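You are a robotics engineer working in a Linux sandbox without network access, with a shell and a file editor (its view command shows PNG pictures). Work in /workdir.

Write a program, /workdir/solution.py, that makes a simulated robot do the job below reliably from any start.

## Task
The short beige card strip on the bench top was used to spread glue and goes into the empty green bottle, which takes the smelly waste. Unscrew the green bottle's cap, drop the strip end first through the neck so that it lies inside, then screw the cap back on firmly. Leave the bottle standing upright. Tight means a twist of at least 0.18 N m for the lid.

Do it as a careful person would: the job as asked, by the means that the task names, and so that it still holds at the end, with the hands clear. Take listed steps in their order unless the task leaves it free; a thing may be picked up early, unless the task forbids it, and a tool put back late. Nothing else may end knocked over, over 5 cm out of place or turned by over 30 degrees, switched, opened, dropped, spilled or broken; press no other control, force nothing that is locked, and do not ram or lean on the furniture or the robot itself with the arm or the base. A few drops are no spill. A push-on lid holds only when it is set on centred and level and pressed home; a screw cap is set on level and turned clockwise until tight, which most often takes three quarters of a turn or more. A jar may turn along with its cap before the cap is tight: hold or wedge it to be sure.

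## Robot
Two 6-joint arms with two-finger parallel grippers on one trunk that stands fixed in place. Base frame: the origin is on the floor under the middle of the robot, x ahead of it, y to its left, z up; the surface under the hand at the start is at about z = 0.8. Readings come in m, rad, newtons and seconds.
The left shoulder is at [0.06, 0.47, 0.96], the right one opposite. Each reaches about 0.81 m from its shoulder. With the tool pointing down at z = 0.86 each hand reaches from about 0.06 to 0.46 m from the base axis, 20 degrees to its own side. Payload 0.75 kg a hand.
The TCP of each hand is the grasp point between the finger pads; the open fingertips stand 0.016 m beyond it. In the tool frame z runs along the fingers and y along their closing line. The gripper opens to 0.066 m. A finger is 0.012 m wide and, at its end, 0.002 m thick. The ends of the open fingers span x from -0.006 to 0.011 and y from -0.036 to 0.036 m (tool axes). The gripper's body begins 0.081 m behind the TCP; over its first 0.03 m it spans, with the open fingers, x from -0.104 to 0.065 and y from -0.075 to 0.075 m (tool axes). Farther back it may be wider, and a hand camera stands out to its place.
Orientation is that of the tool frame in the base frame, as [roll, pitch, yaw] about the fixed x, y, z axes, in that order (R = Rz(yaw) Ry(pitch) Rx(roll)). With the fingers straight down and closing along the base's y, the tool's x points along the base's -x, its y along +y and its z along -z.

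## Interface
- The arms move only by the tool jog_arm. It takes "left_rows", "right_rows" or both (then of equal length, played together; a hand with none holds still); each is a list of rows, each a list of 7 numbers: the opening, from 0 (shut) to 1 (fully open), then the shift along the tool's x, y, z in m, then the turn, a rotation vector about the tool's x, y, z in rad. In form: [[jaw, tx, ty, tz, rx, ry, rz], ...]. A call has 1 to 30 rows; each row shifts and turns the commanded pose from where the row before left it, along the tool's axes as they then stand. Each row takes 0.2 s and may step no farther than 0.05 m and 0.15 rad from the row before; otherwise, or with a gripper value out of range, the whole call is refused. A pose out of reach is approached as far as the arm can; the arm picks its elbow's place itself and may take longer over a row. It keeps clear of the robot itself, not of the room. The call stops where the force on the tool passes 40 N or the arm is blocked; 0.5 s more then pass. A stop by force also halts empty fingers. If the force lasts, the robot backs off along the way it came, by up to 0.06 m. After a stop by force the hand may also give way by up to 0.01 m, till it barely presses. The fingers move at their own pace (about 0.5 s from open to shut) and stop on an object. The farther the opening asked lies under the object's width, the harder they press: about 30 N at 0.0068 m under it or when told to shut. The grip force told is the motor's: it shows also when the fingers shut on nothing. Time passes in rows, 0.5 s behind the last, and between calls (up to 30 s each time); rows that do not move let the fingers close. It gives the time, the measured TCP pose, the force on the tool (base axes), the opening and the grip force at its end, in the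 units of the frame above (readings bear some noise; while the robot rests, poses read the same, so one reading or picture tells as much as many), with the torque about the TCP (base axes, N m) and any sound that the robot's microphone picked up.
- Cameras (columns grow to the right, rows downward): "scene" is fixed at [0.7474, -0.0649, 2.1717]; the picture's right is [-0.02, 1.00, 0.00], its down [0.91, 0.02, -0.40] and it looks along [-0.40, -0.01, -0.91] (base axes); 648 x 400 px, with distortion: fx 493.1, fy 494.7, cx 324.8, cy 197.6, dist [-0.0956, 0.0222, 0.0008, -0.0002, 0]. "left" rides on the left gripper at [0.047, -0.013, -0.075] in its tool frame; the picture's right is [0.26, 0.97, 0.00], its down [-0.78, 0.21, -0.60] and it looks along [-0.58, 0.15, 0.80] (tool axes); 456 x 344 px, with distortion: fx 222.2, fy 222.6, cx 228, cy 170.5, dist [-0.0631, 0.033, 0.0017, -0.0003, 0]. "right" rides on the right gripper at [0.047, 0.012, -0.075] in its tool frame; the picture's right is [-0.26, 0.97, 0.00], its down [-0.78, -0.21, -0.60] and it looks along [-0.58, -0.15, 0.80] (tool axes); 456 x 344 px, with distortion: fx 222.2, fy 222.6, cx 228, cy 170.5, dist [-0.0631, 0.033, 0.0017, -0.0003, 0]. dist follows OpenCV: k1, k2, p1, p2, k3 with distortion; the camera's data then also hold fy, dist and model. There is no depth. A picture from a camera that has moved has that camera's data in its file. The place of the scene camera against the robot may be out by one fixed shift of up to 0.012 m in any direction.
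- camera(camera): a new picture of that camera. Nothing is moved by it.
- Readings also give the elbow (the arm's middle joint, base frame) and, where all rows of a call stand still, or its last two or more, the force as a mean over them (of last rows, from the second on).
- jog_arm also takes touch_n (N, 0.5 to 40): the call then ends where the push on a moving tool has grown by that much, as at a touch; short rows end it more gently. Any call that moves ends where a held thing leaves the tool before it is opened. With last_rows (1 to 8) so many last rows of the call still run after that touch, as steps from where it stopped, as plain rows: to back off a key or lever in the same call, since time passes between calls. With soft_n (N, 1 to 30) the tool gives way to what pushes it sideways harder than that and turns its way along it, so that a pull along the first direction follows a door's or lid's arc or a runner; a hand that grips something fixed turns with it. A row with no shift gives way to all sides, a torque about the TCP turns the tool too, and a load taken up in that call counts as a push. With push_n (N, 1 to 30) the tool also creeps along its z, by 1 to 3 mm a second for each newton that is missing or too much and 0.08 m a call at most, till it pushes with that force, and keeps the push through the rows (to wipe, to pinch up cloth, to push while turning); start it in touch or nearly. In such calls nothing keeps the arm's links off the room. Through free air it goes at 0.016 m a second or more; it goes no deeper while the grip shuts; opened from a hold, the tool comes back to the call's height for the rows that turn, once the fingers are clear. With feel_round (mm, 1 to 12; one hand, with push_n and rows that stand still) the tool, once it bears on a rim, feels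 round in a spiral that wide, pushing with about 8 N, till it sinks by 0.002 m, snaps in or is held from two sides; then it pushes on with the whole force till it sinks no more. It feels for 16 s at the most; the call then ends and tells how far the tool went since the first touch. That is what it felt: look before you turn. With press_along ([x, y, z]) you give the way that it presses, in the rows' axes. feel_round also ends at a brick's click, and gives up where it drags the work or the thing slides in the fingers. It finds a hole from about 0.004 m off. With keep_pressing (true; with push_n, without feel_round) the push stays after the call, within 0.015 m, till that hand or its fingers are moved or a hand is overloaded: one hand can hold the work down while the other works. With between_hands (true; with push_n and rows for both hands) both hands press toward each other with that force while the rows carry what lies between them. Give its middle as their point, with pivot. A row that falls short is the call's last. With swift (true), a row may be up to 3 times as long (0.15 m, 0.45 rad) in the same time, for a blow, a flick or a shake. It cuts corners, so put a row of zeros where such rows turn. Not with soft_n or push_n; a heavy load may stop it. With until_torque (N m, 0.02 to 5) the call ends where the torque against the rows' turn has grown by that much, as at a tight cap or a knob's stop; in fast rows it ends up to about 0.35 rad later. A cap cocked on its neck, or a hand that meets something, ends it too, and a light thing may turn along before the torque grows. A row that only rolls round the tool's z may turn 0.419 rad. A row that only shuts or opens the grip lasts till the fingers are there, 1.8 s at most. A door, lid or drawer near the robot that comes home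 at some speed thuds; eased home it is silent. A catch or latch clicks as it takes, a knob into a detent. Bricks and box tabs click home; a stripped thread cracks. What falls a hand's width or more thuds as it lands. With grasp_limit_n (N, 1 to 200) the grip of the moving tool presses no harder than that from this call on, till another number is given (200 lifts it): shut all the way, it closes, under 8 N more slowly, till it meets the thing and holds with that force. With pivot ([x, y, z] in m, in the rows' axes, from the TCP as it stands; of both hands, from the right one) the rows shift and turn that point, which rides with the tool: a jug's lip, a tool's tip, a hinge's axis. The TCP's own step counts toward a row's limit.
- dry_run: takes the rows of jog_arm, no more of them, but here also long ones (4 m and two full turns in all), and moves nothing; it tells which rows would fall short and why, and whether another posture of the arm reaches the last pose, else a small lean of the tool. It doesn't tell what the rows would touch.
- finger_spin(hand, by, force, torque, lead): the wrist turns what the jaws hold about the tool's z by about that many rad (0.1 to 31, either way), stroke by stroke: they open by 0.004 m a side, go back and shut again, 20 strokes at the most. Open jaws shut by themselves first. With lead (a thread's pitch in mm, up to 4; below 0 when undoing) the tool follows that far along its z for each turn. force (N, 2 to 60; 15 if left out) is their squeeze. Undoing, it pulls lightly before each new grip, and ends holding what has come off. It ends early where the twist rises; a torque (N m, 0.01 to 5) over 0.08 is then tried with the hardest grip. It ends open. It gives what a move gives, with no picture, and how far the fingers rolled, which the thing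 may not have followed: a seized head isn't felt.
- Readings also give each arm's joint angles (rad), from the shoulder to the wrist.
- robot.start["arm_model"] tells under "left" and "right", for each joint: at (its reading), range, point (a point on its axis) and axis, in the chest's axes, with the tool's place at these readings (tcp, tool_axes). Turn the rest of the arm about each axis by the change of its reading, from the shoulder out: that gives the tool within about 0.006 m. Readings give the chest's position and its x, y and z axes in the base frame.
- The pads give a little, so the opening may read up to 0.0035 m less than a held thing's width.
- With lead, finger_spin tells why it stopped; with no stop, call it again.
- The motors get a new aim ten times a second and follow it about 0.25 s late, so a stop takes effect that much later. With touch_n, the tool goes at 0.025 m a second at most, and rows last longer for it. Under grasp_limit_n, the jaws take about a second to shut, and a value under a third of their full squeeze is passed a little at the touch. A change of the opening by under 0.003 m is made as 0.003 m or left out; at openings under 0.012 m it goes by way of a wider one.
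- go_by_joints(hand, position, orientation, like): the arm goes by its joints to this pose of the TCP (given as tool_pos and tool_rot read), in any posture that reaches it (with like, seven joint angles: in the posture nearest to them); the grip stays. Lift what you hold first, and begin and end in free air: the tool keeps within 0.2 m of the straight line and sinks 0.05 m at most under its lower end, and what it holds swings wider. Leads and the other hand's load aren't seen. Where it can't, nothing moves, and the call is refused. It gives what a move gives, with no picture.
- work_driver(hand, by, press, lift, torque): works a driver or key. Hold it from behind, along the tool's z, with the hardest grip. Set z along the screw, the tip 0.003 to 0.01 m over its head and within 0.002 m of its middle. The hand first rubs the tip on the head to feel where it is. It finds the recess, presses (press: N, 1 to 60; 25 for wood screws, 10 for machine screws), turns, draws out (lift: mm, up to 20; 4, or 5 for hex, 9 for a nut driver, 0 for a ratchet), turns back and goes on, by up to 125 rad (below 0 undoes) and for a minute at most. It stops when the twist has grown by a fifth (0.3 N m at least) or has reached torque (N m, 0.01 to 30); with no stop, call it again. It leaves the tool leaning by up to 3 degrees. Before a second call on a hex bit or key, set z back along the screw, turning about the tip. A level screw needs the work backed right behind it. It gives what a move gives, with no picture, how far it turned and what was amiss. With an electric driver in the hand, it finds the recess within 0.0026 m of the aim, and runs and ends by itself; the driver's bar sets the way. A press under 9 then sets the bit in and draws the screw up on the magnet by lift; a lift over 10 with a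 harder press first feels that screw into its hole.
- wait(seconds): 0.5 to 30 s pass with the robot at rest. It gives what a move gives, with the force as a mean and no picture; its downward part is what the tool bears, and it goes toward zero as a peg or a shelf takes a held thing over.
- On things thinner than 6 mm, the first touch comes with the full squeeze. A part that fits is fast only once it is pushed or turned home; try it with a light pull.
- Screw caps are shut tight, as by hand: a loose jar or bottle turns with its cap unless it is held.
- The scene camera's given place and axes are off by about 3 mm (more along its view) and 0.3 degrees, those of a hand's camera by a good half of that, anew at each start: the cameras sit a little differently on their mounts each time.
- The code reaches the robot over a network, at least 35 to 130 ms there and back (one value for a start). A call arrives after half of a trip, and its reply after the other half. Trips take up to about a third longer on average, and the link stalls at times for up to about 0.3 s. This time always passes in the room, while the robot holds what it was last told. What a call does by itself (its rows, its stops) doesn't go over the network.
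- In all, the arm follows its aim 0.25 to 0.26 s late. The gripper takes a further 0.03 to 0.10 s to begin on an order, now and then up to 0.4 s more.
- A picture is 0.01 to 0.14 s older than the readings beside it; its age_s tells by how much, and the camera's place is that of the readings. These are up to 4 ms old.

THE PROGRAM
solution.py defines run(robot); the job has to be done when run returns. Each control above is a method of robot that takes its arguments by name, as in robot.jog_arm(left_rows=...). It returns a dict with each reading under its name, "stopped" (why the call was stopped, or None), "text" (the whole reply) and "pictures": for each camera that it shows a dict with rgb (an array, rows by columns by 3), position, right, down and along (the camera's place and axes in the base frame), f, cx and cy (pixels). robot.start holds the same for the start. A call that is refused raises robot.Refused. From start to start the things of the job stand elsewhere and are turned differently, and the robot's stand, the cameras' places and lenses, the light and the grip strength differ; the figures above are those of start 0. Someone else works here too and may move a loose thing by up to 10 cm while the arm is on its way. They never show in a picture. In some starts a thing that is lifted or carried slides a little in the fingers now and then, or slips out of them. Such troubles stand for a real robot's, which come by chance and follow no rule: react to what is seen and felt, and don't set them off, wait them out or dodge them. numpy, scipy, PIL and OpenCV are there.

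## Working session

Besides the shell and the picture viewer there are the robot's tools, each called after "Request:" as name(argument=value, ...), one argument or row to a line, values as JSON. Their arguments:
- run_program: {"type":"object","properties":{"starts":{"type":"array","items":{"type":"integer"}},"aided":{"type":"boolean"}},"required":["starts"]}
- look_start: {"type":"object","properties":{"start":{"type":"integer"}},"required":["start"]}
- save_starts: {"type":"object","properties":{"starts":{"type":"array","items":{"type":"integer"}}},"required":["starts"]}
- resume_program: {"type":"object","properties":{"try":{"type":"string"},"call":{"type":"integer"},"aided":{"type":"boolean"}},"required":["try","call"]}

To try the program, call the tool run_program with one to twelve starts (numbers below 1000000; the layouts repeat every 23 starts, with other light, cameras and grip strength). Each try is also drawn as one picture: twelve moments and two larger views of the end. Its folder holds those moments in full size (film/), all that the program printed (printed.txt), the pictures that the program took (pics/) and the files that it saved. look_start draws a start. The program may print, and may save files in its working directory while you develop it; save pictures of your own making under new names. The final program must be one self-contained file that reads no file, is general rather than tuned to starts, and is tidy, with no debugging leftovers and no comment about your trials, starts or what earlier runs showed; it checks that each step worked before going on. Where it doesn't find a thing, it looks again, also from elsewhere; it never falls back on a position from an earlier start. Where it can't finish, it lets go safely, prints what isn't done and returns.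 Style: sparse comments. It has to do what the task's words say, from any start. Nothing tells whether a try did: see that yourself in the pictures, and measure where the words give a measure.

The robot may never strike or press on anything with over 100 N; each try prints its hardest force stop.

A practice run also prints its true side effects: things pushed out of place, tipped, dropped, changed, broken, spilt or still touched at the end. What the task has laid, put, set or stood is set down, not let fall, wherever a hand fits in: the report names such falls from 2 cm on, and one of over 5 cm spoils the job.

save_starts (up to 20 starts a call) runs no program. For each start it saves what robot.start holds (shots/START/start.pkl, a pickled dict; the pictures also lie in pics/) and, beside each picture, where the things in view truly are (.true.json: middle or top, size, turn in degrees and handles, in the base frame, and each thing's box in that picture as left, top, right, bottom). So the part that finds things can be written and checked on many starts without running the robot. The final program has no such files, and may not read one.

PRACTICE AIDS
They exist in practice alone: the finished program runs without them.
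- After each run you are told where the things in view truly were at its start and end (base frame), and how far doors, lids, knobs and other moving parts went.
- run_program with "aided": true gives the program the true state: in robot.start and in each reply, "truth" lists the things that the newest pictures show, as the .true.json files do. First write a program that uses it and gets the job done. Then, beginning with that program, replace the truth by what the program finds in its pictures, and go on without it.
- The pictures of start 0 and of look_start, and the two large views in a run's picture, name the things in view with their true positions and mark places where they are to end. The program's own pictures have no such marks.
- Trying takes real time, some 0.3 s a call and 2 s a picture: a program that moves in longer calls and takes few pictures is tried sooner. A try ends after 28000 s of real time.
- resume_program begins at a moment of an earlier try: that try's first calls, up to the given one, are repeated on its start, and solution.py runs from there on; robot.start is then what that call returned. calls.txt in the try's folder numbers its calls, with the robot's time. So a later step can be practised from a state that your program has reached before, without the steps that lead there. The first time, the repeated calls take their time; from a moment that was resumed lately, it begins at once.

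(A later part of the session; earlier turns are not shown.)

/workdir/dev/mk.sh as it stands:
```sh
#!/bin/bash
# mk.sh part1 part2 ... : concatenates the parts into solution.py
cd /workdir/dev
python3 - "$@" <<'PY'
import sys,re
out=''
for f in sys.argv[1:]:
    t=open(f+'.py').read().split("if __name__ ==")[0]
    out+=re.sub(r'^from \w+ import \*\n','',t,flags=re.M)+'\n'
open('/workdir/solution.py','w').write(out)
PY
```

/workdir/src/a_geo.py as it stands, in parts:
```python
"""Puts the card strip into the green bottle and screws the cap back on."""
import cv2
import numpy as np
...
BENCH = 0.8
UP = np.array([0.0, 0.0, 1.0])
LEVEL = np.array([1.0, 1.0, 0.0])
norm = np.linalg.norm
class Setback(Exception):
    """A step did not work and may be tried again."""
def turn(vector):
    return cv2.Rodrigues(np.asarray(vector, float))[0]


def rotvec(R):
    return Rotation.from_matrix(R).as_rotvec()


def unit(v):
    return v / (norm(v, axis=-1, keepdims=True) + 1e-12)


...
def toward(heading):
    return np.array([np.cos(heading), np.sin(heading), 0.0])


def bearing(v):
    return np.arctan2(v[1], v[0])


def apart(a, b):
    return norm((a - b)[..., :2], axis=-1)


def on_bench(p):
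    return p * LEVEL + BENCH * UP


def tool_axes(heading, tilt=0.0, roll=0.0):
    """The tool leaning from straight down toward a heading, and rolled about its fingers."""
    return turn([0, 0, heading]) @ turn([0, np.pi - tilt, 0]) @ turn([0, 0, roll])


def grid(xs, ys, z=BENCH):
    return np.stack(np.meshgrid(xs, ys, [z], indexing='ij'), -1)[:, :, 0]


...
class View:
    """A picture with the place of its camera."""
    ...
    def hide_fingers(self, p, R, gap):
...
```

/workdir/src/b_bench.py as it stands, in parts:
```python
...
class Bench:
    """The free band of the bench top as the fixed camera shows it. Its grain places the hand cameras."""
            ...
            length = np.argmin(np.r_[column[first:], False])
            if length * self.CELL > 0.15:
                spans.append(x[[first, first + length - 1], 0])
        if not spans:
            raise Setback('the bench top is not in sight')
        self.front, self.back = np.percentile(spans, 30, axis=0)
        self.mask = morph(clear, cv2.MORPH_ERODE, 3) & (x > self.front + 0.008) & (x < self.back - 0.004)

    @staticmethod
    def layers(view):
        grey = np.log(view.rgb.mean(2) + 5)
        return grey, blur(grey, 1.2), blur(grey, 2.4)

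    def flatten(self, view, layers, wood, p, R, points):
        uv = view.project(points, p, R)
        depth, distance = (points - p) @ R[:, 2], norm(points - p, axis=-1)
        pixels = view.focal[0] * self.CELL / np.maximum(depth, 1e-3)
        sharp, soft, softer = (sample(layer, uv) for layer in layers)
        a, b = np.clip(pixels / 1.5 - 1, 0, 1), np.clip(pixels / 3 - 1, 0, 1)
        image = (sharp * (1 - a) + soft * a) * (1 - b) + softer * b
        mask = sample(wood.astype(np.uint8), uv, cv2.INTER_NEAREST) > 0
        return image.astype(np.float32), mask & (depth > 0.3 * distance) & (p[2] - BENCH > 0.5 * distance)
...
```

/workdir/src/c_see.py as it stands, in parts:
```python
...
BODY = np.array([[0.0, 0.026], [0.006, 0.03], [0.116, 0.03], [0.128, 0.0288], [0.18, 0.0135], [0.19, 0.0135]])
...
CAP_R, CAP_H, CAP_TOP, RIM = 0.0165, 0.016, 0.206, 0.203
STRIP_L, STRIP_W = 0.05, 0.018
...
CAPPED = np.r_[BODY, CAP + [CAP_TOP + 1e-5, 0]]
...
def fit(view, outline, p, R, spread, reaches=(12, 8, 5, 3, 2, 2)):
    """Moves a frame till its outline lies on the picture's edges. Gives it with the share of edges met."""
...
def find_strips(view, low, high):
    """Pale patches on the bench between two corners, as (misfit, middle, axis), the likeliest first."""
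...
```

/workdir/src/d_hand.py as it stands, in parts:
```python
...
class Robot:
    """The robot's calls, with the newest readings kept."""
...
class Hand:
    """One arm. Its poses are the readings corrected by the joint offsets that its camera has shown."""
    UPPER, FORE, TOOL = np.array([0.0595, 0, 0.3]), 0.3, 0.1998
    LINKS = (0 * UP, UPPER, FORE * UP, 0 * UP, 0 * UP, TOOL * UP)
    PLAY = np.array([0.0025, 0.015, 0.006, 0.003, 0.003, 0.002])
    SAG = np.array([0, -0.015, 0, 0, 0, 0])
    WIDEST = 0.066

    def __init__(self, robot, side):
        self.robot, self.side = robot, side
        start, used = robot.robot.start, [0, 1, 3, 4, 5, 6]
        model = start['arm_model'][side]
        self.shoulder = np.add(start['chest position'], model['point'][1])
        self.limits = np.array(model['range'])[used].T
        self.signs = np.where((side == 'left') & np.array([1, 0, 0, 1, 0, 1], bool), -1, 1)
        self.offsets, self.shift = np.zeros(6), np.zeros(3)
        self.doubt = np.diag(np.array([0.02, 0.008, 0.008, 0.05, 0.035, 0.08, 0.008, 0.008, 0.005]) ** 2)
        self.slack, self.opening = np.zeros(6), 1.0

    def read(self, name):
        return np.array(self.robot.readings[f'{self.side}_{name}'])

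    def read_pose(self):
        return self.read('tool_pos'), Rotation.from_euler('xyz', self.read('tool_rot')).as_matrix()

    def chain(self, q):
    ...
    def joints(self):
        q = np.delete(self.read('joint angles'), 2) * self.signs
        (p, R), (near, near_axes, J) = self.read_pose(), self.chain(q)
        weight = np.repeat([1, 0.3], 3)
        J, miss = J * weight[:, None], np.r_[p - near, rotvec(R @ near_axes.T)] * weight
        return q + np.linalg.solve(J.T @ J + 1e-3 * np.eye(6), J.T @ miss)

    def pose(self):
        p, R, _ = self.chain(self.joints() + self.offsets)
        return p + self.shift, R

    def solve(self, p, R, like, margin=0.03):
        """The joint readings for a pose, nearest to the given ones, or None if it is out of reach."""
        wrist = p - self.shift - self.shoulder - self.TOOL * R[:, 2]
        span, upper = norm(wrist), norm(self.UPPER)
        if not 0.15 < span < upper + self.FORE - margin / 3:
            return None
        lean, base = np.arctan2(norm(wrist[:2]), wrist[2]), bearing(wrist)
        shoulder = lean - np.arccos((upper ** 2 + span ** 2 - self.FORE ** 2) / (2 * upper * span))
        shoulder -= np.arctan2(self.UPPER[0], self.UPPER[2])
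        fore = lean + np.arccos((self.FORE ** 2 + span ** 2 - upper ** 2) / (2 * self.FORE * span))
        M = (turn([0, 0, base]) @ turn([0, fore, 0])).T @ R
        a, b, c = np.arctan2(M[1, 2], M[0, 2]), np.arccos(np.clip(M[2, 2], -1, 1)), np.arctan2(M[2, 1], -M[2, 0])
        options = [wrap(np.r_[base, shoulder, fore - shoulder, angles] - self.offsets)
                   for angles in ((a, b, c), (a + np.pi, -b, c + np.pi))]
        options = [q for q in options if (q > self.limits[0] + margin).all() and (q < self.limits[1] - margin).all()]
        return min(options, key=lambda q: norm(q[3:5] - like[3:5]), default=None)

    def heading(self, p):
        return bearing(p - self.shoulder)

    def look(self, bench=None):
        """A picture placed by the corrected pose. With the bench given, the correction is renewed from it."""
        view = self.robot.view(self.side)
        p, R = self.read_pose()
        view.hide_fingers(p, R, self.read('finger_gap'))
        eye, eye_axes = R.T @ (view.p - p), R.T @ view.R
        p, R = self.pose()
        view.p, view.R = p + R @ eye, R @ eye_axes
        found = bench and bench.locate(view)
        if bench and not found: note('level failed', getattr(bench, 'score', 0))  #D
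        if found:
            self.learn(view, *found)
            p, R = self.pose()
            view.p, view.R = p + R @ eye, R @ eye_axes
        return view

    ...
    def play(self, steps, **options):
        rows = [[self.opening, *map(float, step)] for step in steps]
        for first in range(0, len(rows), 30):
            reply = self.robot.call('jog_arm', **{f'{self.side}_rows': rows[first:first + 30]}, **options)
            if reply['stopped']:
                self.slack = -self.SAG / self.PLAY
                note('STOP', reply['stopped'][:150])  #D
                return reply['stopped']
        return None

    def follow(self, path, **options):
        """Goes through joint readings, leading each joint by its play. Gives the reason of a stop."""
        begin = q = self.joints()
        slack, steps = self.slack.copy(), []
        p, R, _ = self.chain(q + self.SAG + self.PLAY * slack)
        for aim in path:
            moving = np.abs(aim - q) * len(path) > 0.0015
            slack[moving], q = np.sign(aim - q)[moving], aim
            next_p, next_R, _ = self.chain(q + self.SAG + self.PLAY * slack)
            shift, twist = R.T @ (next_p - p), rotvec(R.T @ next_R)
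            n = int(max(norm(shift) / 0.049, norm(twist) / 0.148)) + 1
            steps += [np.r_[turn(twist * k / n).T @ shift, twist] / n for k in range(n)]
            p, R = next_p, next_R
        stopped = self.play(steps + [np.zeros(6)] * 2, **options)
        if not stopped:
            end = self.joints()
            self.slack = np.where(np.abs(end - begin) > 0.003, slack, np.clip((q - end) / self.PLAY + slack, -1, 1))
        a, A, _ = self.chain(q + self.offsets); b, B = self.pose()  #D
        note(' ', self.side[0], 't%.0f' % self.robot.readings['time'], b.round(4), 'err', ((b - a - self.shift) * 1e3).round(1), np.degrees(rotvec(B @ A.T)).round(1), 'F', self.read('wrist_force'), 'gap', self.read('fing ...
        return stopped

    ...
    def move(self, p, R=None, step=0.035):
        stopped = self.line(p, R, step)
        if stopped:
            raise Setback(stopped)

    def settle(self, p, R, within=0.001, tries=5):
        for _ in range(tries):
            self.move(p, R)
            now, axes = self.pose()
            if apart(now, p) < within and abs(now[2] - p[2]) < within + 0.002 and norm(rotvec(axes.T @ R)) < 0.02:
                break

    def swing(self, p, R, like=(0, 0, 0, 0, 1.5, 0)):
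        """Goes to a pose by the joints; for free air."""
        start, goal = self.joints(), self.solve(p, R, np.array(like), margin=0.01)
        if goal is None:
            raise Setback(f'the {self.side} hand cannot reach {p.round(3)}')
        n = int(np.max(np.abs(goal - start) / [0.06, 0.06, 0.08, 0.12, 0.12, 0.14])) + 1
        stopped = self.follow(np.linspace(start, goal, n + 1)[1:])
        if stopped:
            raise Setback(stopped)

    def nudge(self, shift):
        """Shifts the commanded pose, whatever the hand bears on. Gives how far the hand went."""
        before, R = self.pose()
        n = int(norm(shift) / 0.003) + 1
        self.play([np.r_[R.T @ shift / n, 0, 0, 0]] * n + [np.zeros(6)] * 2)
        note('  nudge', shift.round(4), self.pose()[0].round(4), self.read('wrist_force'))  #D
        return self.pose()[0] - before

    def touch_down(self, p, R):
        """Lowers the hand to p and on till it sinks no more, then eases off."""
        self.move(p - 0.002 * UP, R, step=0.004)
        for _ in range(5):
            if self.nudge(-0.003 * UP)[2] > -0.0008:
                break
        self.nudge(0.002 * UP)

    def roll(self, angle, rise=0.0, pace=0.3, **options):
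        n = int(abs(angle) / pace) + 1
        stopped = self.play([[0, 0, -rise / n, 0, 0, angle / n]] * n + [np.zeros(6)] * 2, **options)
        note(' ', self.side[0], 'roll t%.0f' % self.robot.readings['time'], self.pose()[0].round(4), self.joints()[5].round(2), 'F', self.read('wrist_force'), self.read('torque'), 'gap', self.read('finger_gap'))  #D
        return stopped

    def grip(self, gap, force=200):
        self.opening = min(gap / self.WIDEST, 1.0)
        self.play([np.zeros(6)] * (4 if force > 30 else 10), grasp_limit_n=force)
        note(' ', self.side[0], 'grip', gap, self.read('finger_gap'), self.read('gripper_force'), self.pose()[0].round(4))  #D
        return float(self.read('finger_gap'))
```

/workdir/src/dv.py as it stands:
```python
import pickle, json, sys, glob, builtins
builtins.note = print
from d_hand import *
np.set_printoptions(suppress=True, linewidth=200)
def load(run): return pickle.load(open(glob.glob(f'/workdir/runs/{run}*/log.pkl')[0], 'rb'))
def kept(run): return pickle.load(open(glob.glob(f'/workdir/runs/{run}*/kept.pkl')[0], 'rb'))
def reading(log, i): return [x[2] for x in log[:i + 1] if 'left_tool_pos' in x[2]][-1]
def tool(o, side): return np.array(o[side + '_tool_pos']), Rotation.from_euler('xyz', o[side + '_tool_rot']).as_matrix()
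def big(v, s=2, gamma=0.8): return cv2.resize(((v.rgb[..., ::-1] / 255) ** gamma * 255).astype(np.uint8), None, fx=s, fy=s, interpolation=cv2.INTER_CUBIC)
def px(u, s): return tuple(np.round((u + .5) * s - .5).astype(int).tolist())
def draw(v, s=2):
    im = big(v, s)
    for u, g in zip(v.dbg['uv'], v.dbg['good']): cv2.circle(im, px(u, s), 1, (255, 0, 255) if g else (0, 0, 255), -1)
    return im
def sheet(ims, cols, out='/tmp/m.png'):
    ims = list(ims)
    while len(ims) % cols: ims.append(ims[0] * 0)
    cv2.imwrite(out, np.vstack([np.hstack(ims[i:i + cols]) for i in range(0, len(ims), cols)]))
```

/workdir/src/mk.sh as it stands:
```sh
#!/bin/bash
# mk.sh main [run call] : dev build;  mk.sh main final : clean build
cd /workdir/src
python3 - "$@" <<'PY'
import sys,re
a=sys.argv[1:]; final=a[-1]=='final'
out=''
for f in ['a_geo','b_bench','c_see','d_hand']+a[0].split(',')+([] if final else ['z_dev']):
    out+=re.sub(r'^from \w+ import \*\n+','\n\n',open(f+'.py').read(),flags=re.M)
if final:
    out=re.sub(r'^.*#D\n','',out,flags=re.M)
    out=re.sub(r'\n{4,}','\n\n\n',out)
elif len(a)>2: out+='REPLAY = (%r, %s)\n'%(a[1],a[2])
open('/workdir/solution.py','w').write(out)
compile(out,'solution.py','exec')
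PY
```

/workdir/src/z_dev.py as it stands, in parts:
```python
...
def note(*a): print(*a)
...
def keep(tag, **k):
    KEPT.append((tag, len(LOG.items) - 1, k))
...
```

View /tmp/m.png

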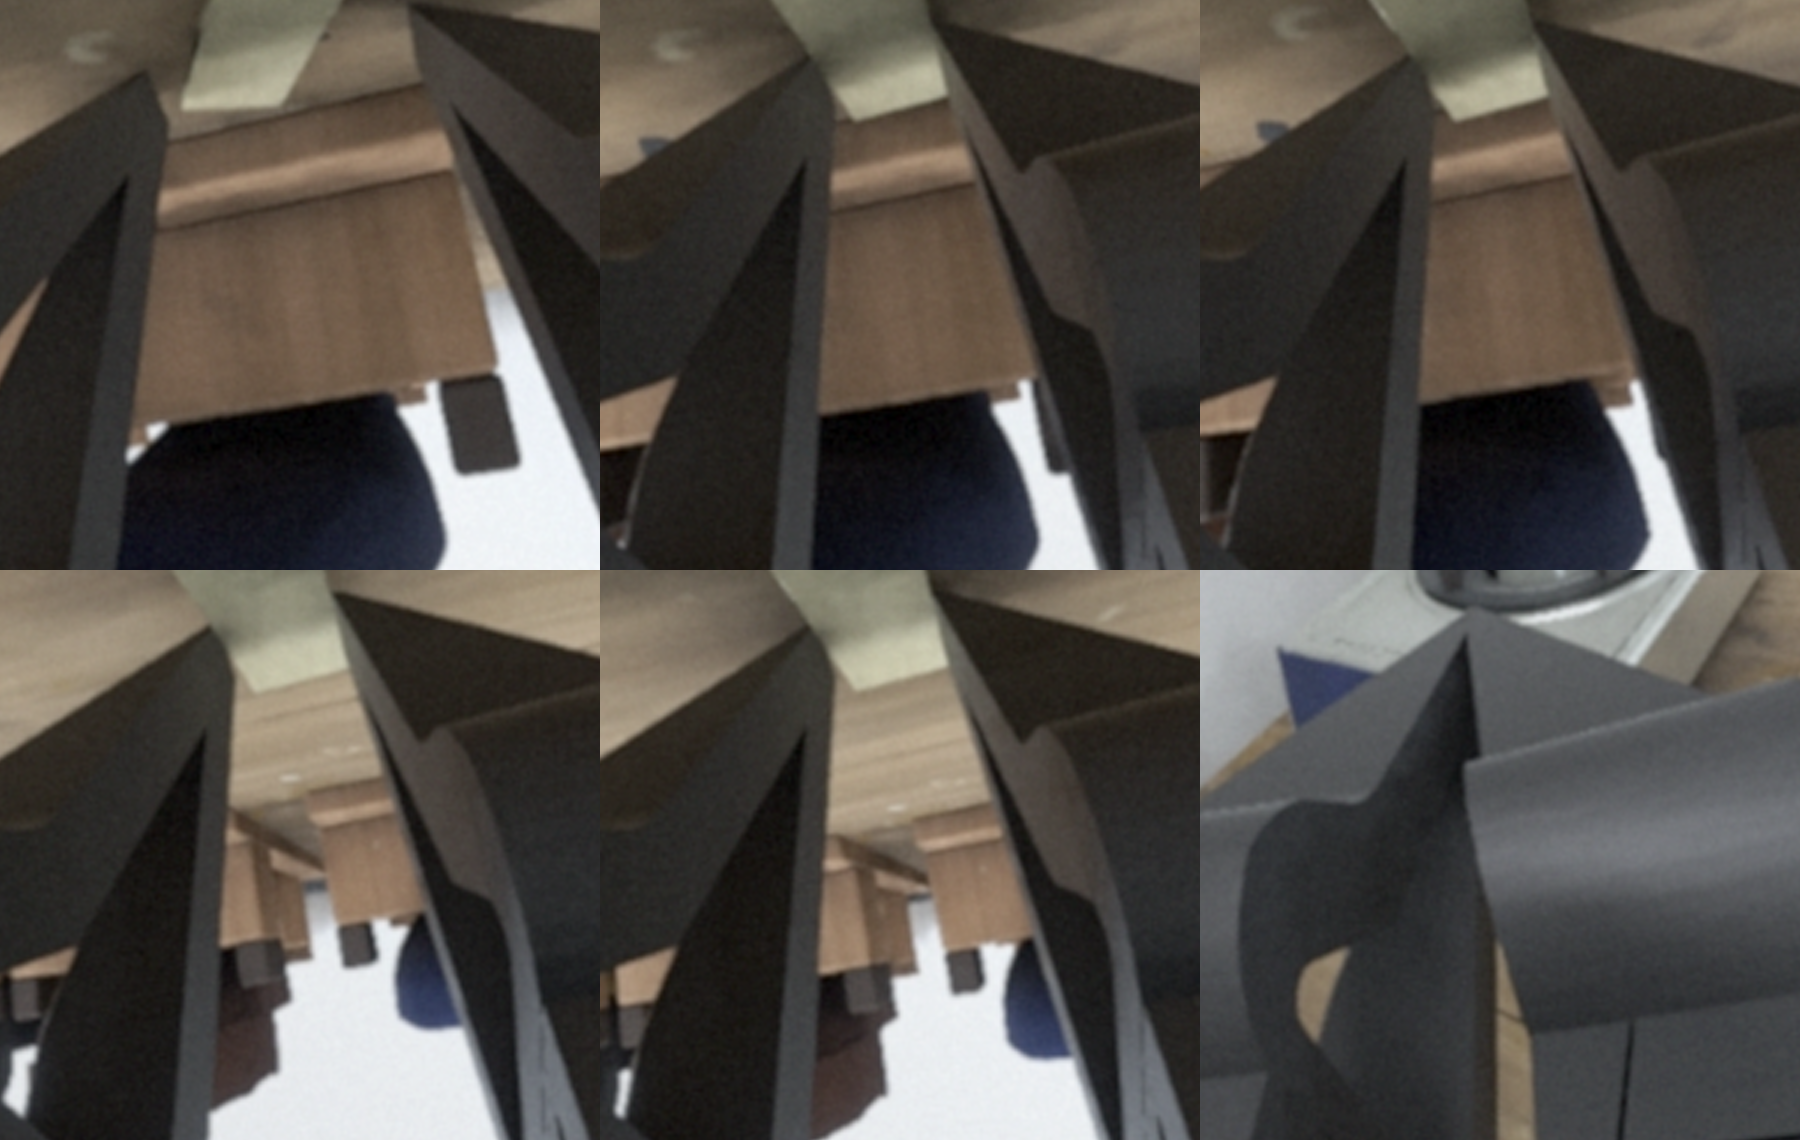

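```bash
cd /workdir/src && python3 - <<'E'
s=open('d_hand.py').read()
s=s.replace('''    PLAY = np.array([0.0025, 0.015, 0.006, 0.003, 0.003, 0.002])
    SAG = np.array([0, -0.015, 0, 0, 0, 0])
''','''    SAG = np.array([0, -1.2, 0, 0, 0, 0])
    HULL = np.array([[x, side * y, z] for side in (-1, 1) for xs, ys, zs in (
        ((-0.005, 0.01), (0.025,), (0.016, -0.02)), ((-0.015, 0.025), (0.045,), (-0.05,)),
        ((-0.03, 0.03), (0.04, 0.075), (-0.081, -0.105)), ((-0.104, -0.06, 0.065), (0.025,), (-0.081, -0.13)),
        ((-0.04, 0.04), (0.035,), (-0.16, -0.2, -0.24))) for x in xs for y in ys for z in zs])
''')
s=s.replace('''        self.slack, self.opening = np.zeros(6), 1.0
''','''        self.slack, self.opening = np.zeros(6), 1.0
        self.load = self.way_out = None
''')
s=s.replace('''    def heading(self, p):''','''    def hull(self, q):
        p, R, _ = self.chain(q + self.offsets)
        wrist = p - self.TOOL * R[:, 2]
        elbow = self.shoulder + turn(q[0] * UP) @ turn([0, q[1], 0]) @ self.UPPER
        return np.r_[p + self.HULL @ R.T, np.linspace(wrist, elbow, 5) - 0.04 * UP] + self.shift

    def heading(self, p):''')
s=s.replace("self.slack = -self.SAG / self.PLAY","self.slack = -self.SAG")
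s=s.replace('''    def follow(self, path, **options):''','''    @staticmethod
    def backlash(q):
        """How far each joint's aim has to lead it before it moves; the shoulder's grows with its load."""
        return np.array([0.0025, 0.006 + 0.009 * (np.sin(q[1] + 0.2) + np.sin(q[1] + q[2])), 0.006, 0.003, 0.003, 0.002])

    def follow(self, path, **options):''')
s=s.replace("self.chain(q + self.SAG + self.PLAY * slack)","self.chain(q + self.backlash(q) * (self.SAG + slack))")
s=s.replace("(q - end) / self.PLAY + slack","(q - end) / self.backlash(q) + slack")
a=s.index("    def swing("); b=s.index("    def nudge(")
s=s[:a]+'''    def swing(self, goal):
        start = self.joints()
        n = int(np.max(np.abs(goal - start) / [0.06, 0.06, 0.08, 0.12, 0.12, 0.14])) + 1
        stopped = self.follow(np.linspace(start, goal, n + 1)[1:])
        if stopped:
            raise Setback(stopped)

'''+s[b:]
a=s.index("    def touch_down("); b=s.index("    def roll(")
s=s[:a]+'''    def touch_down(self, p, R):
        """Lowers the hand to p and on till it sinks no more, then eases off."""
        aim = p - 0.002 * UP
        self.move(aim, R, step=0.004)
        for _ in range(5):
            aim = aim - 0.003 * UP
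            if self.nudge(-0.003 * UP)[2] > -0.0008:
                break
        self.nudge(np.clip(self.pose()[0][2] - aim[2], 0.004, 0.012) * UP)

'''+s[b:]
s=s.replace('''    def solve(self, p, R, like, margin=0.03):''','''    def solve(self, p, R, like=(0, 0, 0, 0, 1.0, 0), margin=0.03):''')
s=s.replace('''        return float(self.read('finger_gap'))''','''        return self.gap()''')
s=s.replace('''    def read_pose(self):''','''    def gap(self):
        return float(self.read('finger_gap'))

    def read_pose(self):''')
s=s.replace("view.hide_fingers(p, R, self.read('finger_gap'))","view.hide_fingers(p, R, self.gap())")
open('d_hand.py','w').write(s)
E
cat > e_job.py <<'E'
from d_hand import *

TIP = np.array([0.0075, 0, 0.016])
GRIP_Z, GRIP_TILT, CAP_GRIP, STROKE, LIFT = 0.095, 1.42, 0.003, 2.8, 0.014
CLUTTER_H = 0.13
Pinch = namedtuple('Pinch', 'hand along skew tilt')


def pinch_pose(plan, middle, axis):
    axis = axis * np.sign(axis @ plan.along)
    R = tool_axes(bearing(axis) + plan.skew, plan.tilt)
    return middle - (0.015 - 0.009 * np.tan(abs(plan.skew))) * axis - R @ TIP, R


def from_bottle(points, foot):
    outside = apart(points, foot[..., None, :]) - np.interp(points[:, 2] - BENCH, *CAPPED.T)
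    above = points[:, 2] - BENCH - CAP_TOP
    return (np.hypot(outside.clip(0), above.clip(0)) + np.maximum(outside, above).clip(None, 0)).min(-1)


class Job:
    def __init__(self, robot):
        self.robot = Robot(robot)
        self.left, self.right = Hand(self.robot, 'left'), Hand(self.robot, 'right')
        self.bench = self.foot = self.home = self.strip = self.loose_cap = None
        self.capped, self.tried = True, []

    # Moving about

    def from_clutter(self, points):
        return np.maximum(self.bench.back - 0.01 - points[:, 0], points[:, 2] - BENCH - CLUTTER_H).min()

    def clearance(self, hand, q):
        points = hand.hull(q)
        room = points[:, 2].min() - BENCH
        if self.foot is not None:
            room = min(room, from_bottle(points, self.foot), self.from_clutter(points))
        return room

    def travel(self, hand, p, R, like=(0, 0, 0, 0, 1.0, 0)):
        """Takes a hand to a pose by its joints, drawn in on the way where that keeps it clearer."""
        start, goal = hand.joints(), hand.solve(p, R, like, margin=0.01)
        if goal is None:
            raise Setback(f'the {hand.side} hand cannot reach {p.round(3)}')
        first, last = (np.r_[q[0], -0.3, 1.5, q[3:]] for q in (start, goal))
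        routes = [[goal], [(start + last) / 2, goal], [(first + goal) / 2, goal], [first, last, goal]]

        def room(route):
            path = np.concatenate([np.linspace(a, b, 9)[1:] for a, b in zip([start] + route, route)])
            return min(0.03, *(self.clearance(hand, q) for q in path))

        for q in max(routes, key=room):
            hand.swing(q)

    def leave(self, hand):
        """Takes a hand out of its work, opened unless it carries something."""
        way, hand.way_out = hand.way_out, None
        if way is not None:
            if not hand.load:
                hand.grip(hand.WIDEST)
            p, R = hand.pose()
            hand.play([np.r_[R.T @ way / 8, 0, 0, 0]] * 8 + [np.zeros(6)] * 2)
            hand.slack[1] = -1 if way[2] > 0 else hand.slack[1]

    def rest(self, hand):
        self.leave(hand)
        if hand.load == 'cap':
            return self.lower_cap()
        place = np.array([0.27, 0.45 * np.sign(hand.shoulder[1]), 1.13])
        if norm(hand.pose()[0] - place) > 0.03:
            self.travel(hand, place, tool_axes(0))

    # Finding things

    def overviews(self):
        """Views of the whole bench: the fixed camera's, then those of the free hands."""
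        for hand in (self.left, self.right):
            self.rest(hand)
        view = self.robot.view('scene')
        self.bench = self.bench or Bench(view)
        yield view
        for hand in (self.left, self.right):
            if not hand.load:
                for heading in -np.sign(hand.shoulder[1]) * np.array([0.3, 0.8, 1.2]):
                    self.travel(hand, on_bench(hand.shoulder) + 0.36 * toward(heading) + 0.3 * UP, tool_axes(heading))
                    yield hand.look(self.bench)
                self.rest(hand)

    def find_bottle(self):
        for view in self.overviews():
            foot, cover = spot(view, CAPPED if self.capped else BODY, np.array([0.4, 0.1, BENCH]), 0.4)
            note('scene bottle', foot.round(4), round(cover, 2))  #D
            if cover > 0.7:
                self.foot = foot
                return
        raise Setback('no upright green bottle is in sight')

    def find_strip(self):
        for view in self.overviews():
            found = find_strips(view, (self.bench.front - 0.01, -0.5), (self.bench.back + 0.06, 0.55))
            note('scene strip', [(round(a, 1), b.round(4), round(np.degrees(bearing(c)))) for a, b, c in found[:2]])  #D
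            if found and found[0][0] < 8:
                self.strip = found[0][1:]
                return
        raise Setback('the card strip is not in sight')

    def see_bottle(self, hand, level=False):
        """Renews the bottle's place from a hand's picture. Gives the middle of its mouth."""
        view = hand.look(self.bench if level else None)
        profile, outline = (CAPPED, bottle_outline) if self.capped else (BODY, open_bottle_outline)
        near, cover = spot(view, profile, self.foot, 0.13)
        fits = [fit(view, outline, start, np.eye(3), [0.02, 0.02, 0.003, 0.02, 0.02]) for start in (near, self.foot)]
        foot, axes, quality = max(fits, key=lambda f: f[2])
        note('bottle', near.round(4), round(cover, 2), foot.round(4), (foot + RIM * axes[:, 2]).round(4), np.degrees(rotvec(axes)).round(1), [round(f[2], 2) for f in fits])  #D
        keep('bottle', p=view.p, R=view.R, hidden=view.hidden, foot=foot, axes=axes, capped=self.capped, side=hand.side, before=self.foot, pose=hand.pose())  #D
        if quality < 0.2:
            raise Setback('the bottle is not where it was')
        moved = apart(foot, self.foot)
        self.foot = on_bench(foot + GRIP_Z * axes[:, 2])
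        if moved > 0.035:
            raise Setback('the bottle has moved')
        return foot + RIM * axes[:, 2]

    def see_strip(self, hand, level=False):
        near = self.strip[0]
        found = find_strips(hand.look(self.bench if level else None), near - 0.14, near + 0.14)
        note('strip', [(round(a, 1), b.round(4), round(np.degrees(bearing(c)))) for a, b, c in found[:2]])  #D
        if not found or found[0][0] > 8:
            raise Setback('the strip is not where it was')
        before, self.strip = self.strip, found[0][1:]
        if apart(near, self.strip[0]) > 0.03 or abs(before[1] @ self.strip[1]) < 0.97:
            raise Setback('the strip has moved')

    # Planning

    def side_grip(self, foot, back=0.0):
        heading = self.right.heading(foot)
        return foot + GRIP_Z * UP - back * toward(heading), tool_axes(heading, GRIP_TILT)

    def can_hold(self, foot):
        return self.right.solve(*self.side_grip(foot, -0.005), margin=0.04) is not None

    def drop_axes(self, hand, foot, tilt):
        """The hand's axes that hang a strip, pinched with this tilt, end down."""
        return tool_axes(hand.heading(foot) + 0.3 * np.sign(hand.shoulder[1]), np.pi / 2 - tilt, np.pi)

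    def can_drop(self, hand, foot, tilt):
        R = self.drop_axes(hand, foot, tilt)
        return hand.solve(foot + (RIM + 0.06) * UP - R @ TIP, R) is not None

    def pinches(self):
        """The ways to pinch the strip, as (cost, plan, points that the hand takes up)."""
        middle, axis = self.strip
        for hand, end, skew, tilt in product((self.right, self.left), (1, -1), np.linspace(-0.75, 0.75, 11),
                                             (0.4, 0.52, 0.66, 0.8)):
            plan = Pinch(hand, end * axis, skew, tilt)
            p, R = pinch_pose(plan, middle, axis)
            postures = [hand.solve(p + shift, R, margin=0.04) for shift in (0 * UP, 0.07 * UP - 0.03 * R[:, 2])]
            if any(q is None or abs(q[4]) < 0.25 or abs(q[5]) > 2.9 for q in postures):
                continue
            points = np.concatenate([hand.hull(q) for q in postures])
            cost = (skew / 0.4) ** 2 + ((tilt - 0.5) / 0.3) ** 2 + max(1 - self.from_clutter(points) / 0.015, 0) ** 2
            cost += 4 * (hand is self.left) + 3 * sum(norm(rotvec(R.T @ old)) < 0.2 for old in self.tried)
            yield cost, plan, points

    def plan(self, with_strip):
        """Where the bottle is to stand for both hands to work on it, and how to pinch the strip then."""
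        spots = grid(np.arange(self.bench.front + 0.06, self.bench.back - 0.04, 0.02), np.arange(-0.1, 0.3, 0.02))
        spots = np.r_[[self.foot], spots.reshape(-1, 3)]
        reach = apart(spots, self.left.shoulder), apart(spots, self.right.shoulder)
        costs = 4 * apart(spots, self.foot) + (np.clip(reach[0] - 0.46, 0, 1) / 0.035) ** 2
        costs += (np.clip(reach[1] - 0.66, 0, 1) / 0.04) ** 2 + 1.5 * (np.arange(len(spots)) > 0)
        usable = (reach[0] < 0.505) & np.array([self.can_hold(spot) for spot in spots])
        if with_strip:
            usable[1:] &= apart(spots[1:], self.strip[0]) > 0.08
        spots, costs = spots[usable], costs[usable]
        options = []
        if len(spots) and not with_strip:
            options.append((costs, None))
        elif len(spots):
            drops = cache(lambda hand, tilt: np.array([self.can_drop(hand, spot, tilt) for spot in spots]))
            for cost, plan, points in self.pinches():
                cramped = (1 - from_bottle(points, spots) / 0.04).clip(0) ** 2
                options.append((np.where(drops(plan.hand, plan.tilt), costs + cost + 12 * cramped, np.inf), plan))
        costs, plan = min(options, key=lambda option: option[0].min(), default=(np.array([np.inf]), None))
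        note('plan', costs.min().round(1), plan and (plan.hand.side, plan.along.round(2), round(plan.skew, 2), plan.tilt), self.foot.round(3), len(spots) and spots[costs.argmin()].round(3))  #D
        if costs.min() > 25:
            raise Setback('the things are out of reach')
        return spots[costs.argmin()], plan

    # The bottle

    def hold_bottle(self):
        hand = self.right
        if hand.way_out is not None:
            return
        hand.grip(hand.WIDEST)
        for back, height, tilt in ((0.24, 0.24, 0.1), (0.16, 0.2, 0.5)):
            heading = hand.heading(self.foot)
            self.travel(hand, self.foot - back * toward(heading) + height * UP, tool_axes(heading, tilt))
            self.see_bottle(hand, level=True)
        self.travel(hand, *self.side_grip(self.foot, 0.11), like=np.zeros(6))
        hand.way_out = -0.09 * toward(hand.heading(self.foot))
        for back in (0.075, 0.05):
            self.see_bottle(hand)
            hand.settle(*self.side_grip(self.foot, back))
        self.see_bottle(hand)
        hand.move(*self.side_grip(self.foot, -0.003), step=0.008)
        if hand.grip(0) < 0.05:
            raise Setback('the fingers missed the bottle')
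        self.home = self.foot if self.home is None else self.home

    def over_mouth(self, roll, held=np.zeros(3)):
        """Brings the left hand, with a point of its frame, over the bottle's mouth. Gives the mouth and its axes."""
        hand = self.left
        heading = hand.heading(self.foot)
        if hand.way_out is None:
            self.travel(hand, self.foot - 0.1 * toward(heading) + 0.29 * UP, tool_axes(heading))
            self.see_bottle(hand, level=True)
            self.travel(hand, self.foot + 0.26 * UP, tool_axes(heading, 0, roll))
            hand.way_out = 0.06 * UP
        R = tool_axes(heading, 0, roll)
        mouth = self.see_bottle(hand, level=True)
        hand.settle(mouth + 0.03 * UP - R @ held, R)
        return self.see_bottle(hand), R

    def grip_cap(self, roll):
        hand = self.left
        hand.grip(0.05)
        mouth, R = self.over_mouth(roll)
        hand.settle(mouth + (CAP_TOP - RIM + CAP_GRIP) * UP, R)
        hand.look()  #D
        if not 0.022 < hand.grip(0) < 0.037:
            raise Setback('the fingers missed the cap')
        self.home = self.foot if self.home is None else self.home

    def bring(self, goal):
        """Carries the bottle to a place and sets it down."""
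        if apart(self.foot, goal) < 0.012:
            return
        if self.can_hold(self.foot) and self.can_hold(goal):
            hand = self.right
            self.hold_bottle()
            swivel = turn((hand.heading(goal) - hand.heading(self.foot)) * UP)
        else:
            hand, swivel = self.left, np.eye(3)
            self.rest(self.right)
            self.put_cap_down()
            self.grip_cap(0)
        gap, (p, R) = hand.gap(), hand.pose()
        end = goal + swivel @ (p - self.foot)
        hand.move(p + LIFT * UP, R, step=0.004)
        hand.settle(p + LIFT * UP, R, within=0.002, tries=2)
        hand.move(end + LIFT * UP, swivel @ R, step=0.01)
        hand.touch_down(end, swivel @ R)
        self.foot = goal
        if hand.gap() < gap - 0.006:
            raise Setback('the bottle slipped')
        if hand is self.left:
            self.leave(hand)
        else:
            hand.way_out = swivel @ hand.way_out
            hand.grip(hand.WIDEST)
            hand.grip(0)

    # The cap

    def cap_spot(self):
        return np.array([(self.bench.front + self.bench.back) / 2 - 0.02, 0.4, BENCH])

    def lower_cap(self):
        place = self.cap_spot() + (CAP_H + CAP_GRIP + LIFT) * UP
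        if norm(self.left.pose()[0] - place) > 0.02:
            self.travel(self.left, place + 0.08 * UP, tool_axes(0))
            self.left.move(place, step=0.015)

    def put_cap_down(self):
        hand = self.left
        if hand.load == 'cap':
            self.rest(hand)
            hand.touch_down(self.cap_spot() + (CAP_H + CAP_GRIP) * UP, tool_axes(0))
            self.loose_cap, hand.load, hand.way_out = self.cap_spot(), None, 0.08 * UP
            self.rest(hand)

    def fetch_cap(self):
        pass

    def see_held_cap(self):
        """The middle of the held cap's top in the left hand's frame, and its lean there."""
        view = self.left.look()
        p, R = self.left.pose()
        top, axes, quality = fit(view, cap_outline, p + CAP_GRIP * R[:, 2], R * [1, -1, -1], [0.004, 0.001, 0.004, 0.01, 0.1])
        note('cap', (R.T @ (top - p)).round(4), (R.T @ axes[:, 2]).round(3), round(quality, 2))  #D
        keep('cap', p=view.p, R=view.R, hidden=view.hidden, pose=(p, R))  #D
        return R.T @ (top - p), norm(np.cross(axes[:, 2], R[:, 2]))

    # The strip

    def pinch(self, plan):
        hand = plan.hand
        heading = hand.heading(self.strip[0])
        hand.grip(0.04)
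        self.travel(hand, self.strip[0] - 0.17 * toward(heading) + 0.25 * UP, tool_axes(heading, 0.1))
        self.see_strip(hand, level=True)
        p, R = pinch_pose(plan, *self.strip)
        self.tried.append(R)
        self.travel(hand, p + 0.07 * UP - 0.03 * R[:, 2], R)
        hand.way_out = 0.08 * UP
        self.see_strip(hand, level=True)
        p, R = pinch_pose(plan, *self.strip)
        hand.settle(p + 0.02 * UP - 0.02 * R[:, 2], R, within=0.002)
        self.see_strip(hand)
        p, R = pinch_pose(plan, *self.strip)
        hand.settle(p + 0.012 * UP, R)
        hand.touch_down(p, R)
        hand.look()  #D
        for _ in range(4):
            if hand.grip(0, 6) < STRIP_W + 0.0008:
                break
            hand.nudge(0.002 * UP)
        if abs(hand.gap() - STRIP_W) > 0.003:
            raise Setback('the fingers missed the strip')
        hand.load = 'strip'
        hand.look()  #D
        hand.move(hand.pose()[0] + 0.02 * UP, step=0.005)
        self.leave(hand)

    def see_held_strip(self, hand, tilt):
        """The held strip's free end and its direction in the hand's frame."""
        view = hand.look()
        keep('strip', p=view.p, R=view.R, hidden=view.hidden, pose=hand.pose(), tilt=tilt, gap=hand.gap())  #D
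        if abs(hand.gap() - STRIP_W) > 0.003:
            hand.load = None
            raise Setback('the strip slipped out of the fingers')
        along = np.array([-np.cos(tilt), 0, np.sin(tilt)])
        return TIP + 0.001 * np.array([-np.sin(tilt), 0, -np.cos(tilt)]) + self.free * along, along

    def put_strip_down(self, hand):
        pass

    # The steps of the job

    def survey(self):
        self.find_bottle()
        self.find_strip()

    def unscrew(self):
        self.bring(self.plan(True)[0])
        self.hold_bottle()
        hand = self.left
        self.grip_cap(STROKE)
        for _ in range(4):
            stopped = hand.roll(-STROKE - hand.joints()[5], rise=0.003)
            if stopped:
                raise Setback(stopped)
            (p, R), low = hand.pose(), self.right.pose()[0]
            hand.move(p + 0.018 * UP, R, step=0.003)
            note('lift', hand.pose()[0] - p, self.right.pose()[0] - low, hand.gap())  #D
            if (hand.pose()[0] - p - self.right.pose()[0] + low)[2] > 0.011 and hand.gap() > 0.025:
                break
            hand.grip(0.05)
            self.grip_cap(STROKE)
        else:
            raise Setback('the cap does not come off')
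        self.capped, hand.load = False, 'cap'
        self.see_held_cap()
        self.rest(hand)
        self.rest(self.right)

    def drop_strip(self):
        self.find_strip()
        spot, plan = self.plan(True)
        self.bring(spot)
        hand = plan.hand
        if hand is self.left:
            self.put_cap_down()
        self.rest(self.right if hand is self.left else self.left)
        self.leave(hand)
        self.pinch(plan)
        self.free = 0.04 - 0.009 * np.tan(abs(plan.skew))
        end, along = self.see_held_strip(hand, plan.tilt)
        R = self.drop_axes(hand, self.foot, plan.tilt)
        ahead = unit(R[:, 2] * LEVEL)
        self.travel(hand, self.foot + (RIM + 0.03) * UP - 0.11 * ahead - R @ end, R)
        mouth = self.see_bottle(hand, level=True)
        end, along = self.see_held_strip(hand, plan.tilt)
        hand.way_out = 0.06 * UP - 0.02 * ahead
        hand.settle(mouth + 0.012 * UP - 0.06 * ahead - R @ end, R)
        mouth = self.see_bottle(hand)
        hand.settle(mouth + 0.01 * UP - R @ end, R)
        self.see_bottle(hand)
        hand.move(mouth - (self.free - 0.017) * UP - R @ end, R, step=0.003)
        self.see_held_strip(hand, plan.tilt)
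        hand.grip(0.04)
        hand.load = None
        hand.look()  #D
        self.leave(hand)
        hand.look()  #D

    def screw_on(self):
        self.bring(self.plan(False)[0])
        self.fetch_cap()
        self.hold_bottle()
        hand = self.left
        top, lean = self.see_held_cap()
        mouth, R = self.over_mouth(-STROKE, top)
        self.see_held_cap()
        hand.settle(mouth + (CAP_H + 0.004) * UP - R @ top, R)
        mouth = self.see_bottle(hand)
        hand.settle(mouth + (CAP_H + 0.004) * UP - R @ top, R)
        hand.move(mouth + 0.006 * UP - R @ top, R, step=0.002)
        hand.look()  #D
        begin = hand.joints()[5]
        stopped = hand.roll(STROKE - begin, pace=0.2, push_n=5, until_torque=0.3)
        note('turned', np.degrees(hand.joints()[5] - begin), stopped, self.right.read('torque'))  #D
        hand.look()  #D
        self.capped, hand.load = True, None
        self.leave(hand)
        self.see_bottle(hand)
        self.rest(hand)

    def put_back(self):
        self.bring(self.home)
        for hand in (self.left, self.right):
            self.rest(hand)
        self.find_bottle()


def run(robot):
    job = Job(robot)
    for step in (job.survey, job.unscrew, job.drop_strip, job.screw_on, job.put_back):
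        note('=====', step.__name__)  #D
        try:
            step()
        except Setback as setback:
            print('SETBACK', setback)
            return
    print('Done')
E
sed -i 's/^import cv2$/from collections import namedtuple\nfrom functools import cache\nfrom itertools import product\n\nimport cv2/' a_geo.py
python3 -V; ./mk.sh e_job
cat > /tmp/t5.py <<'E'
import sys,time; sys.path.insert(0,'/workdir/src')
from dv import *
from e_job import *
class F: pass
for i in range(23):
    f=F(); f.start=s=pickle.load(open(f'/workdir/shots/{i}/start.pkl','rb')); v=View(s['pictures']['scene']); J=Job(f); J.bench=B=Bench(v)
    if i==7: B.back=0.53
    T={t['name']:t for t in json.load(open(f'/workdir/shots/{i}/pics/000_scene.true.json'))['things']}
    J.foot=on_bench(np.array(T['thinner bottle']['centre'])); st=T['card strip']; J.strip=on_bench(np.array(st['centre'])),toward(np.radians(st['yaw']))
    t=time.time(); print(i,end=' '); w,p=J.plan(True); print('      hold',J.can_hold(J.foot),'R %.2f L %.2f'%(apart(w,J.right.shoulder),apart(w,J.left.shoulder)),'%.1fs'%(time.time()-t))
E
python3 /tmp/t5.py
```

```text
Python 3.13.15
0 plan 2.0 ('right', array([ 0.99, -0.1 , -0.  ]), np.float64(0.0), 0.52) [0.35  0.147 0.8  ] [0.264 0.16  0.8  ]
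      hold True R 0.66 L 0.37 0.5s
1 plan 3.8 ('right', array([ 0.54, -0.84, -0.  ]), np.float64(0.45), 0.66) [0.467 0.112 0.8  ] [0.33 0.14 0.8 ]
      hold True R 0.67 L 0.43 0.6s
2 plan 2.2 ('right', array([0.45, 0.89, 0.  ]), np.float64(0.15), 0.52) [0.389 0.198 0.8  ] [0.304 0.16  0.8  ]
      hold True R 0.68 L 0.39 0.6s
3 plan 0.6 ('right', array([ 0.47,  0.88, -0.  ]), np.float64(0.15), 0.52) [0.312 0.097 0.8  ] [0.312 0.097 0.8  ]
      hold True R 0.62 L 0.45 0.7s
4 plan 0.0 ('right', array([-0.07,  1.  , -0.  ]), np.float64(0.0), 0.52) [0.25  0.159 0.8  ] [0.25  0.159 0.8  ]
      hold True R 0.66 L 0.36 0.7s
5 plan 3.1 ('right', array([-0.19,  0.98,  0.  ]), np.float64(0.0), 0.66) [0.388 0.281 0.8  ] [0.31 0.18 0.8 ]
      hold False R 0.70 L 0.38 0.5s
6 plan 5.2 ('right', array([ 0.17, -0.98,  0.  ]), np.float64(0.6), 0.66) [0.302 0.038 0.8  ] [0.314 0.14  0.8  ]
      hold True R 0.66 L 0.42 0.6s
7 plan 2.0 ('right', array([ 0.33,  0.95, -0.  ]), np.float64(0.0), 0.52) [0.363 0.266 0.8  ] [0.312 0.14  0.8  ]
      hold False R 0.66 L 0.42 0.6s
8 plan 4.7 ('right', array([-0.31,  0.95,  0.  ]), np.float64(-0.6), 0.66) [0.353 0.153 0.8  ] [0.353 0.153 0.8  ]
      hold True R 0.69 L 0.43 0.4s
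9 plan 2.3 ('right', array([ 0.96, -0.28, -0.  ]), np.float64(0.0), 0.4) [0.403 0.086 0.8  ] [0.302 0.16  0.8  ]
      hold True R 0.68 L 0.39 0.4s
10 plan 1.5 ('right', array([ 0.28,  0.96, -0.  ]), np.float64(-0.15), 0.66) [0.361 0.089 0.8  ] [0.361 0.089 0.8  ]
      hold True R 0.63 L 0.49 0.4s
11 plan 2.2 ('right', array([ 0.93, -0.37, -0.  ]), np.float64(0.0), 0.52) [0.479 0.224 0.8  ] [0.35 0.12 0.8 ]
      hold False R 0.66 L 0.45 0.4s
12 plan 2.2 ('right', array([0.03, 1.  , 0.  ]), np.float64(0.0), 0.52) [0.416 0.278 0.8  ] [0.33 0.14 0.8 ]
      hold False R 0.67 L 0.43 0.5s
13 plan 2.6 ('right', array([ 0.73, -0.68,  0.  ]), np.float64(0.15), 0.52) [0.464 0.296 0.8  ] [0.366 0.12  0.8  ]
      hold False R 0.66 L 0.46 0.5s
14 plan 2.1 ('right', array([ 0.66, -0.75,  0.  ]), np.float64(0.0), 0.52) [0.464 0.057 0.8  ] [0.362 0.12  0.8  ]
      hold True R 0.66 L 0.46 0.4s
15 plan 2.4 ('right', array([ 0.26,  0.97, -0.  ]), np.float64(-0.15), 0.66) [0.348 0.21  0.8  ] [0.316 0.14  0.8  ]
      hold True R 0.66 L 0.42 0.3s
16 plan 2.1 ('right', array([ 0.03,  1.  , -0.  ]), np.float64(0.0), 0.52) [0.441 0.25  0.8  ] [0.356 0.12  0.8  ]
      hold False R 0.66 L 0.46 0.4s
17 plan 3.2 ('right', array([-0.36,  0.93,  0.  ]), np.float64(-0.3), 0.52) [0.402 0.26  0.8  ] [0.32 0.14 0.8 ]
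      hold False R 0.66 L 0.42 0.3s
18 plan 2.6 ('right', array([ 0.12,  0.99, -0.  ]), np.float64(-0.45), 0.66) [0.39  0.116 0.8  ] [0.39  0.116 0.8  ]
      hold True R 0.67 L 0.48 0.4s
19 plan 1.8 ('right', array([0.02, 1.  , 0.  ]), np.float64(0.0), 0.52) [0.421 0.093 0.8  ] [0.368 0.12  0.8  ]
      hold True R 0.67 L 0.47 0.4s
20 plan 2.7 ('right', array([ 0.89, -0.45,  0.  ]), np.float64(0.3), 0.52) [0.471 0.146 0.8  ] [0.362 0.12  0.8  ]
      hold True R 0.66 L 0.46 0.4s
21 plan 7.2 ('left', array([ 0.56, -0.83, -0.  ]), np.float64(0.3), 0.52) [0.453 0.206 0.8  ] [0.294 0.06  0.8  ]
      hold False R 0.58 L 0.47 0.3s
22 plan 2.1 ('right', array([0., 1., 0.]), np.float64(0.0), 0.52) [0.468 0.12  0.8  ] [0.32 0.14 0.8 ]
      hold True R 0.66 L 0.42 0.4s
```

Request:
run_program(
  starts=[3],
  aided=true,
)

```text
start 3: the program ran to its end; ended at 159 s after 92 calls; force stops 0; side effects: thinner bottle is still touched; thinner bottle/cap is still touched; picture: runs/015_start3/film.png
truly, at the start (base frame, m): thinner bottle middle [0.312, 0.097, 0.901], turned -169.0 degrees; card strip middle [0.301, 0.003, 0.801], turned -118.0 degrees; lid middle [0.312, 0.097, 0.998], turned -169.0 degrees; lasting margin middle [0.571, -0.348, 0.9], its own corners [[0.64, -0.32, 0.887], [0.522, -0.319, 0.914], [0.522, -0.372, 0.914], [0.64, -0.387, 0.887]], 44% lying open
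truly, at the end (base frame, m): thinner bottle middle [0.312, 0.1, 0.902], turned -169.0 degrees; card strip middle [0.325, 0.232, 0.801], turned 84.0 degrees; lid middle [0.259, 0.187, 1.084], turned -8.0 degrees; bench stove knob middle [0.55, 0.358, 0.858], turned to 0.0 degrees (shut 0.0, open 150.0); bound insole middle [0.65, 0.101, 0.807], turned 2.0 degrees; bound insole middle [0.65, 0.101, 0.802], turned 0.0 degrees; shoe on its last middle [0.64, -0.051, 0.853], turned -180.0 degrees; lasting margin middle [0.571, -0.202, 0.901], its own corners [[0.64, -0.163, 0.887], [0.522, -0.178, 0.915], [0.522, -0.231, 0.916], [0.64, -0.23, 0.887]], 49% lying open
truly, parts that move: bench stove knob turns from 0 (shut) to 150 (open) degrees: 0 at the start, 0 to 0 on the way, 0 at the end
SOUND heard: thud
 SETBACK the bottle is not where it was
```

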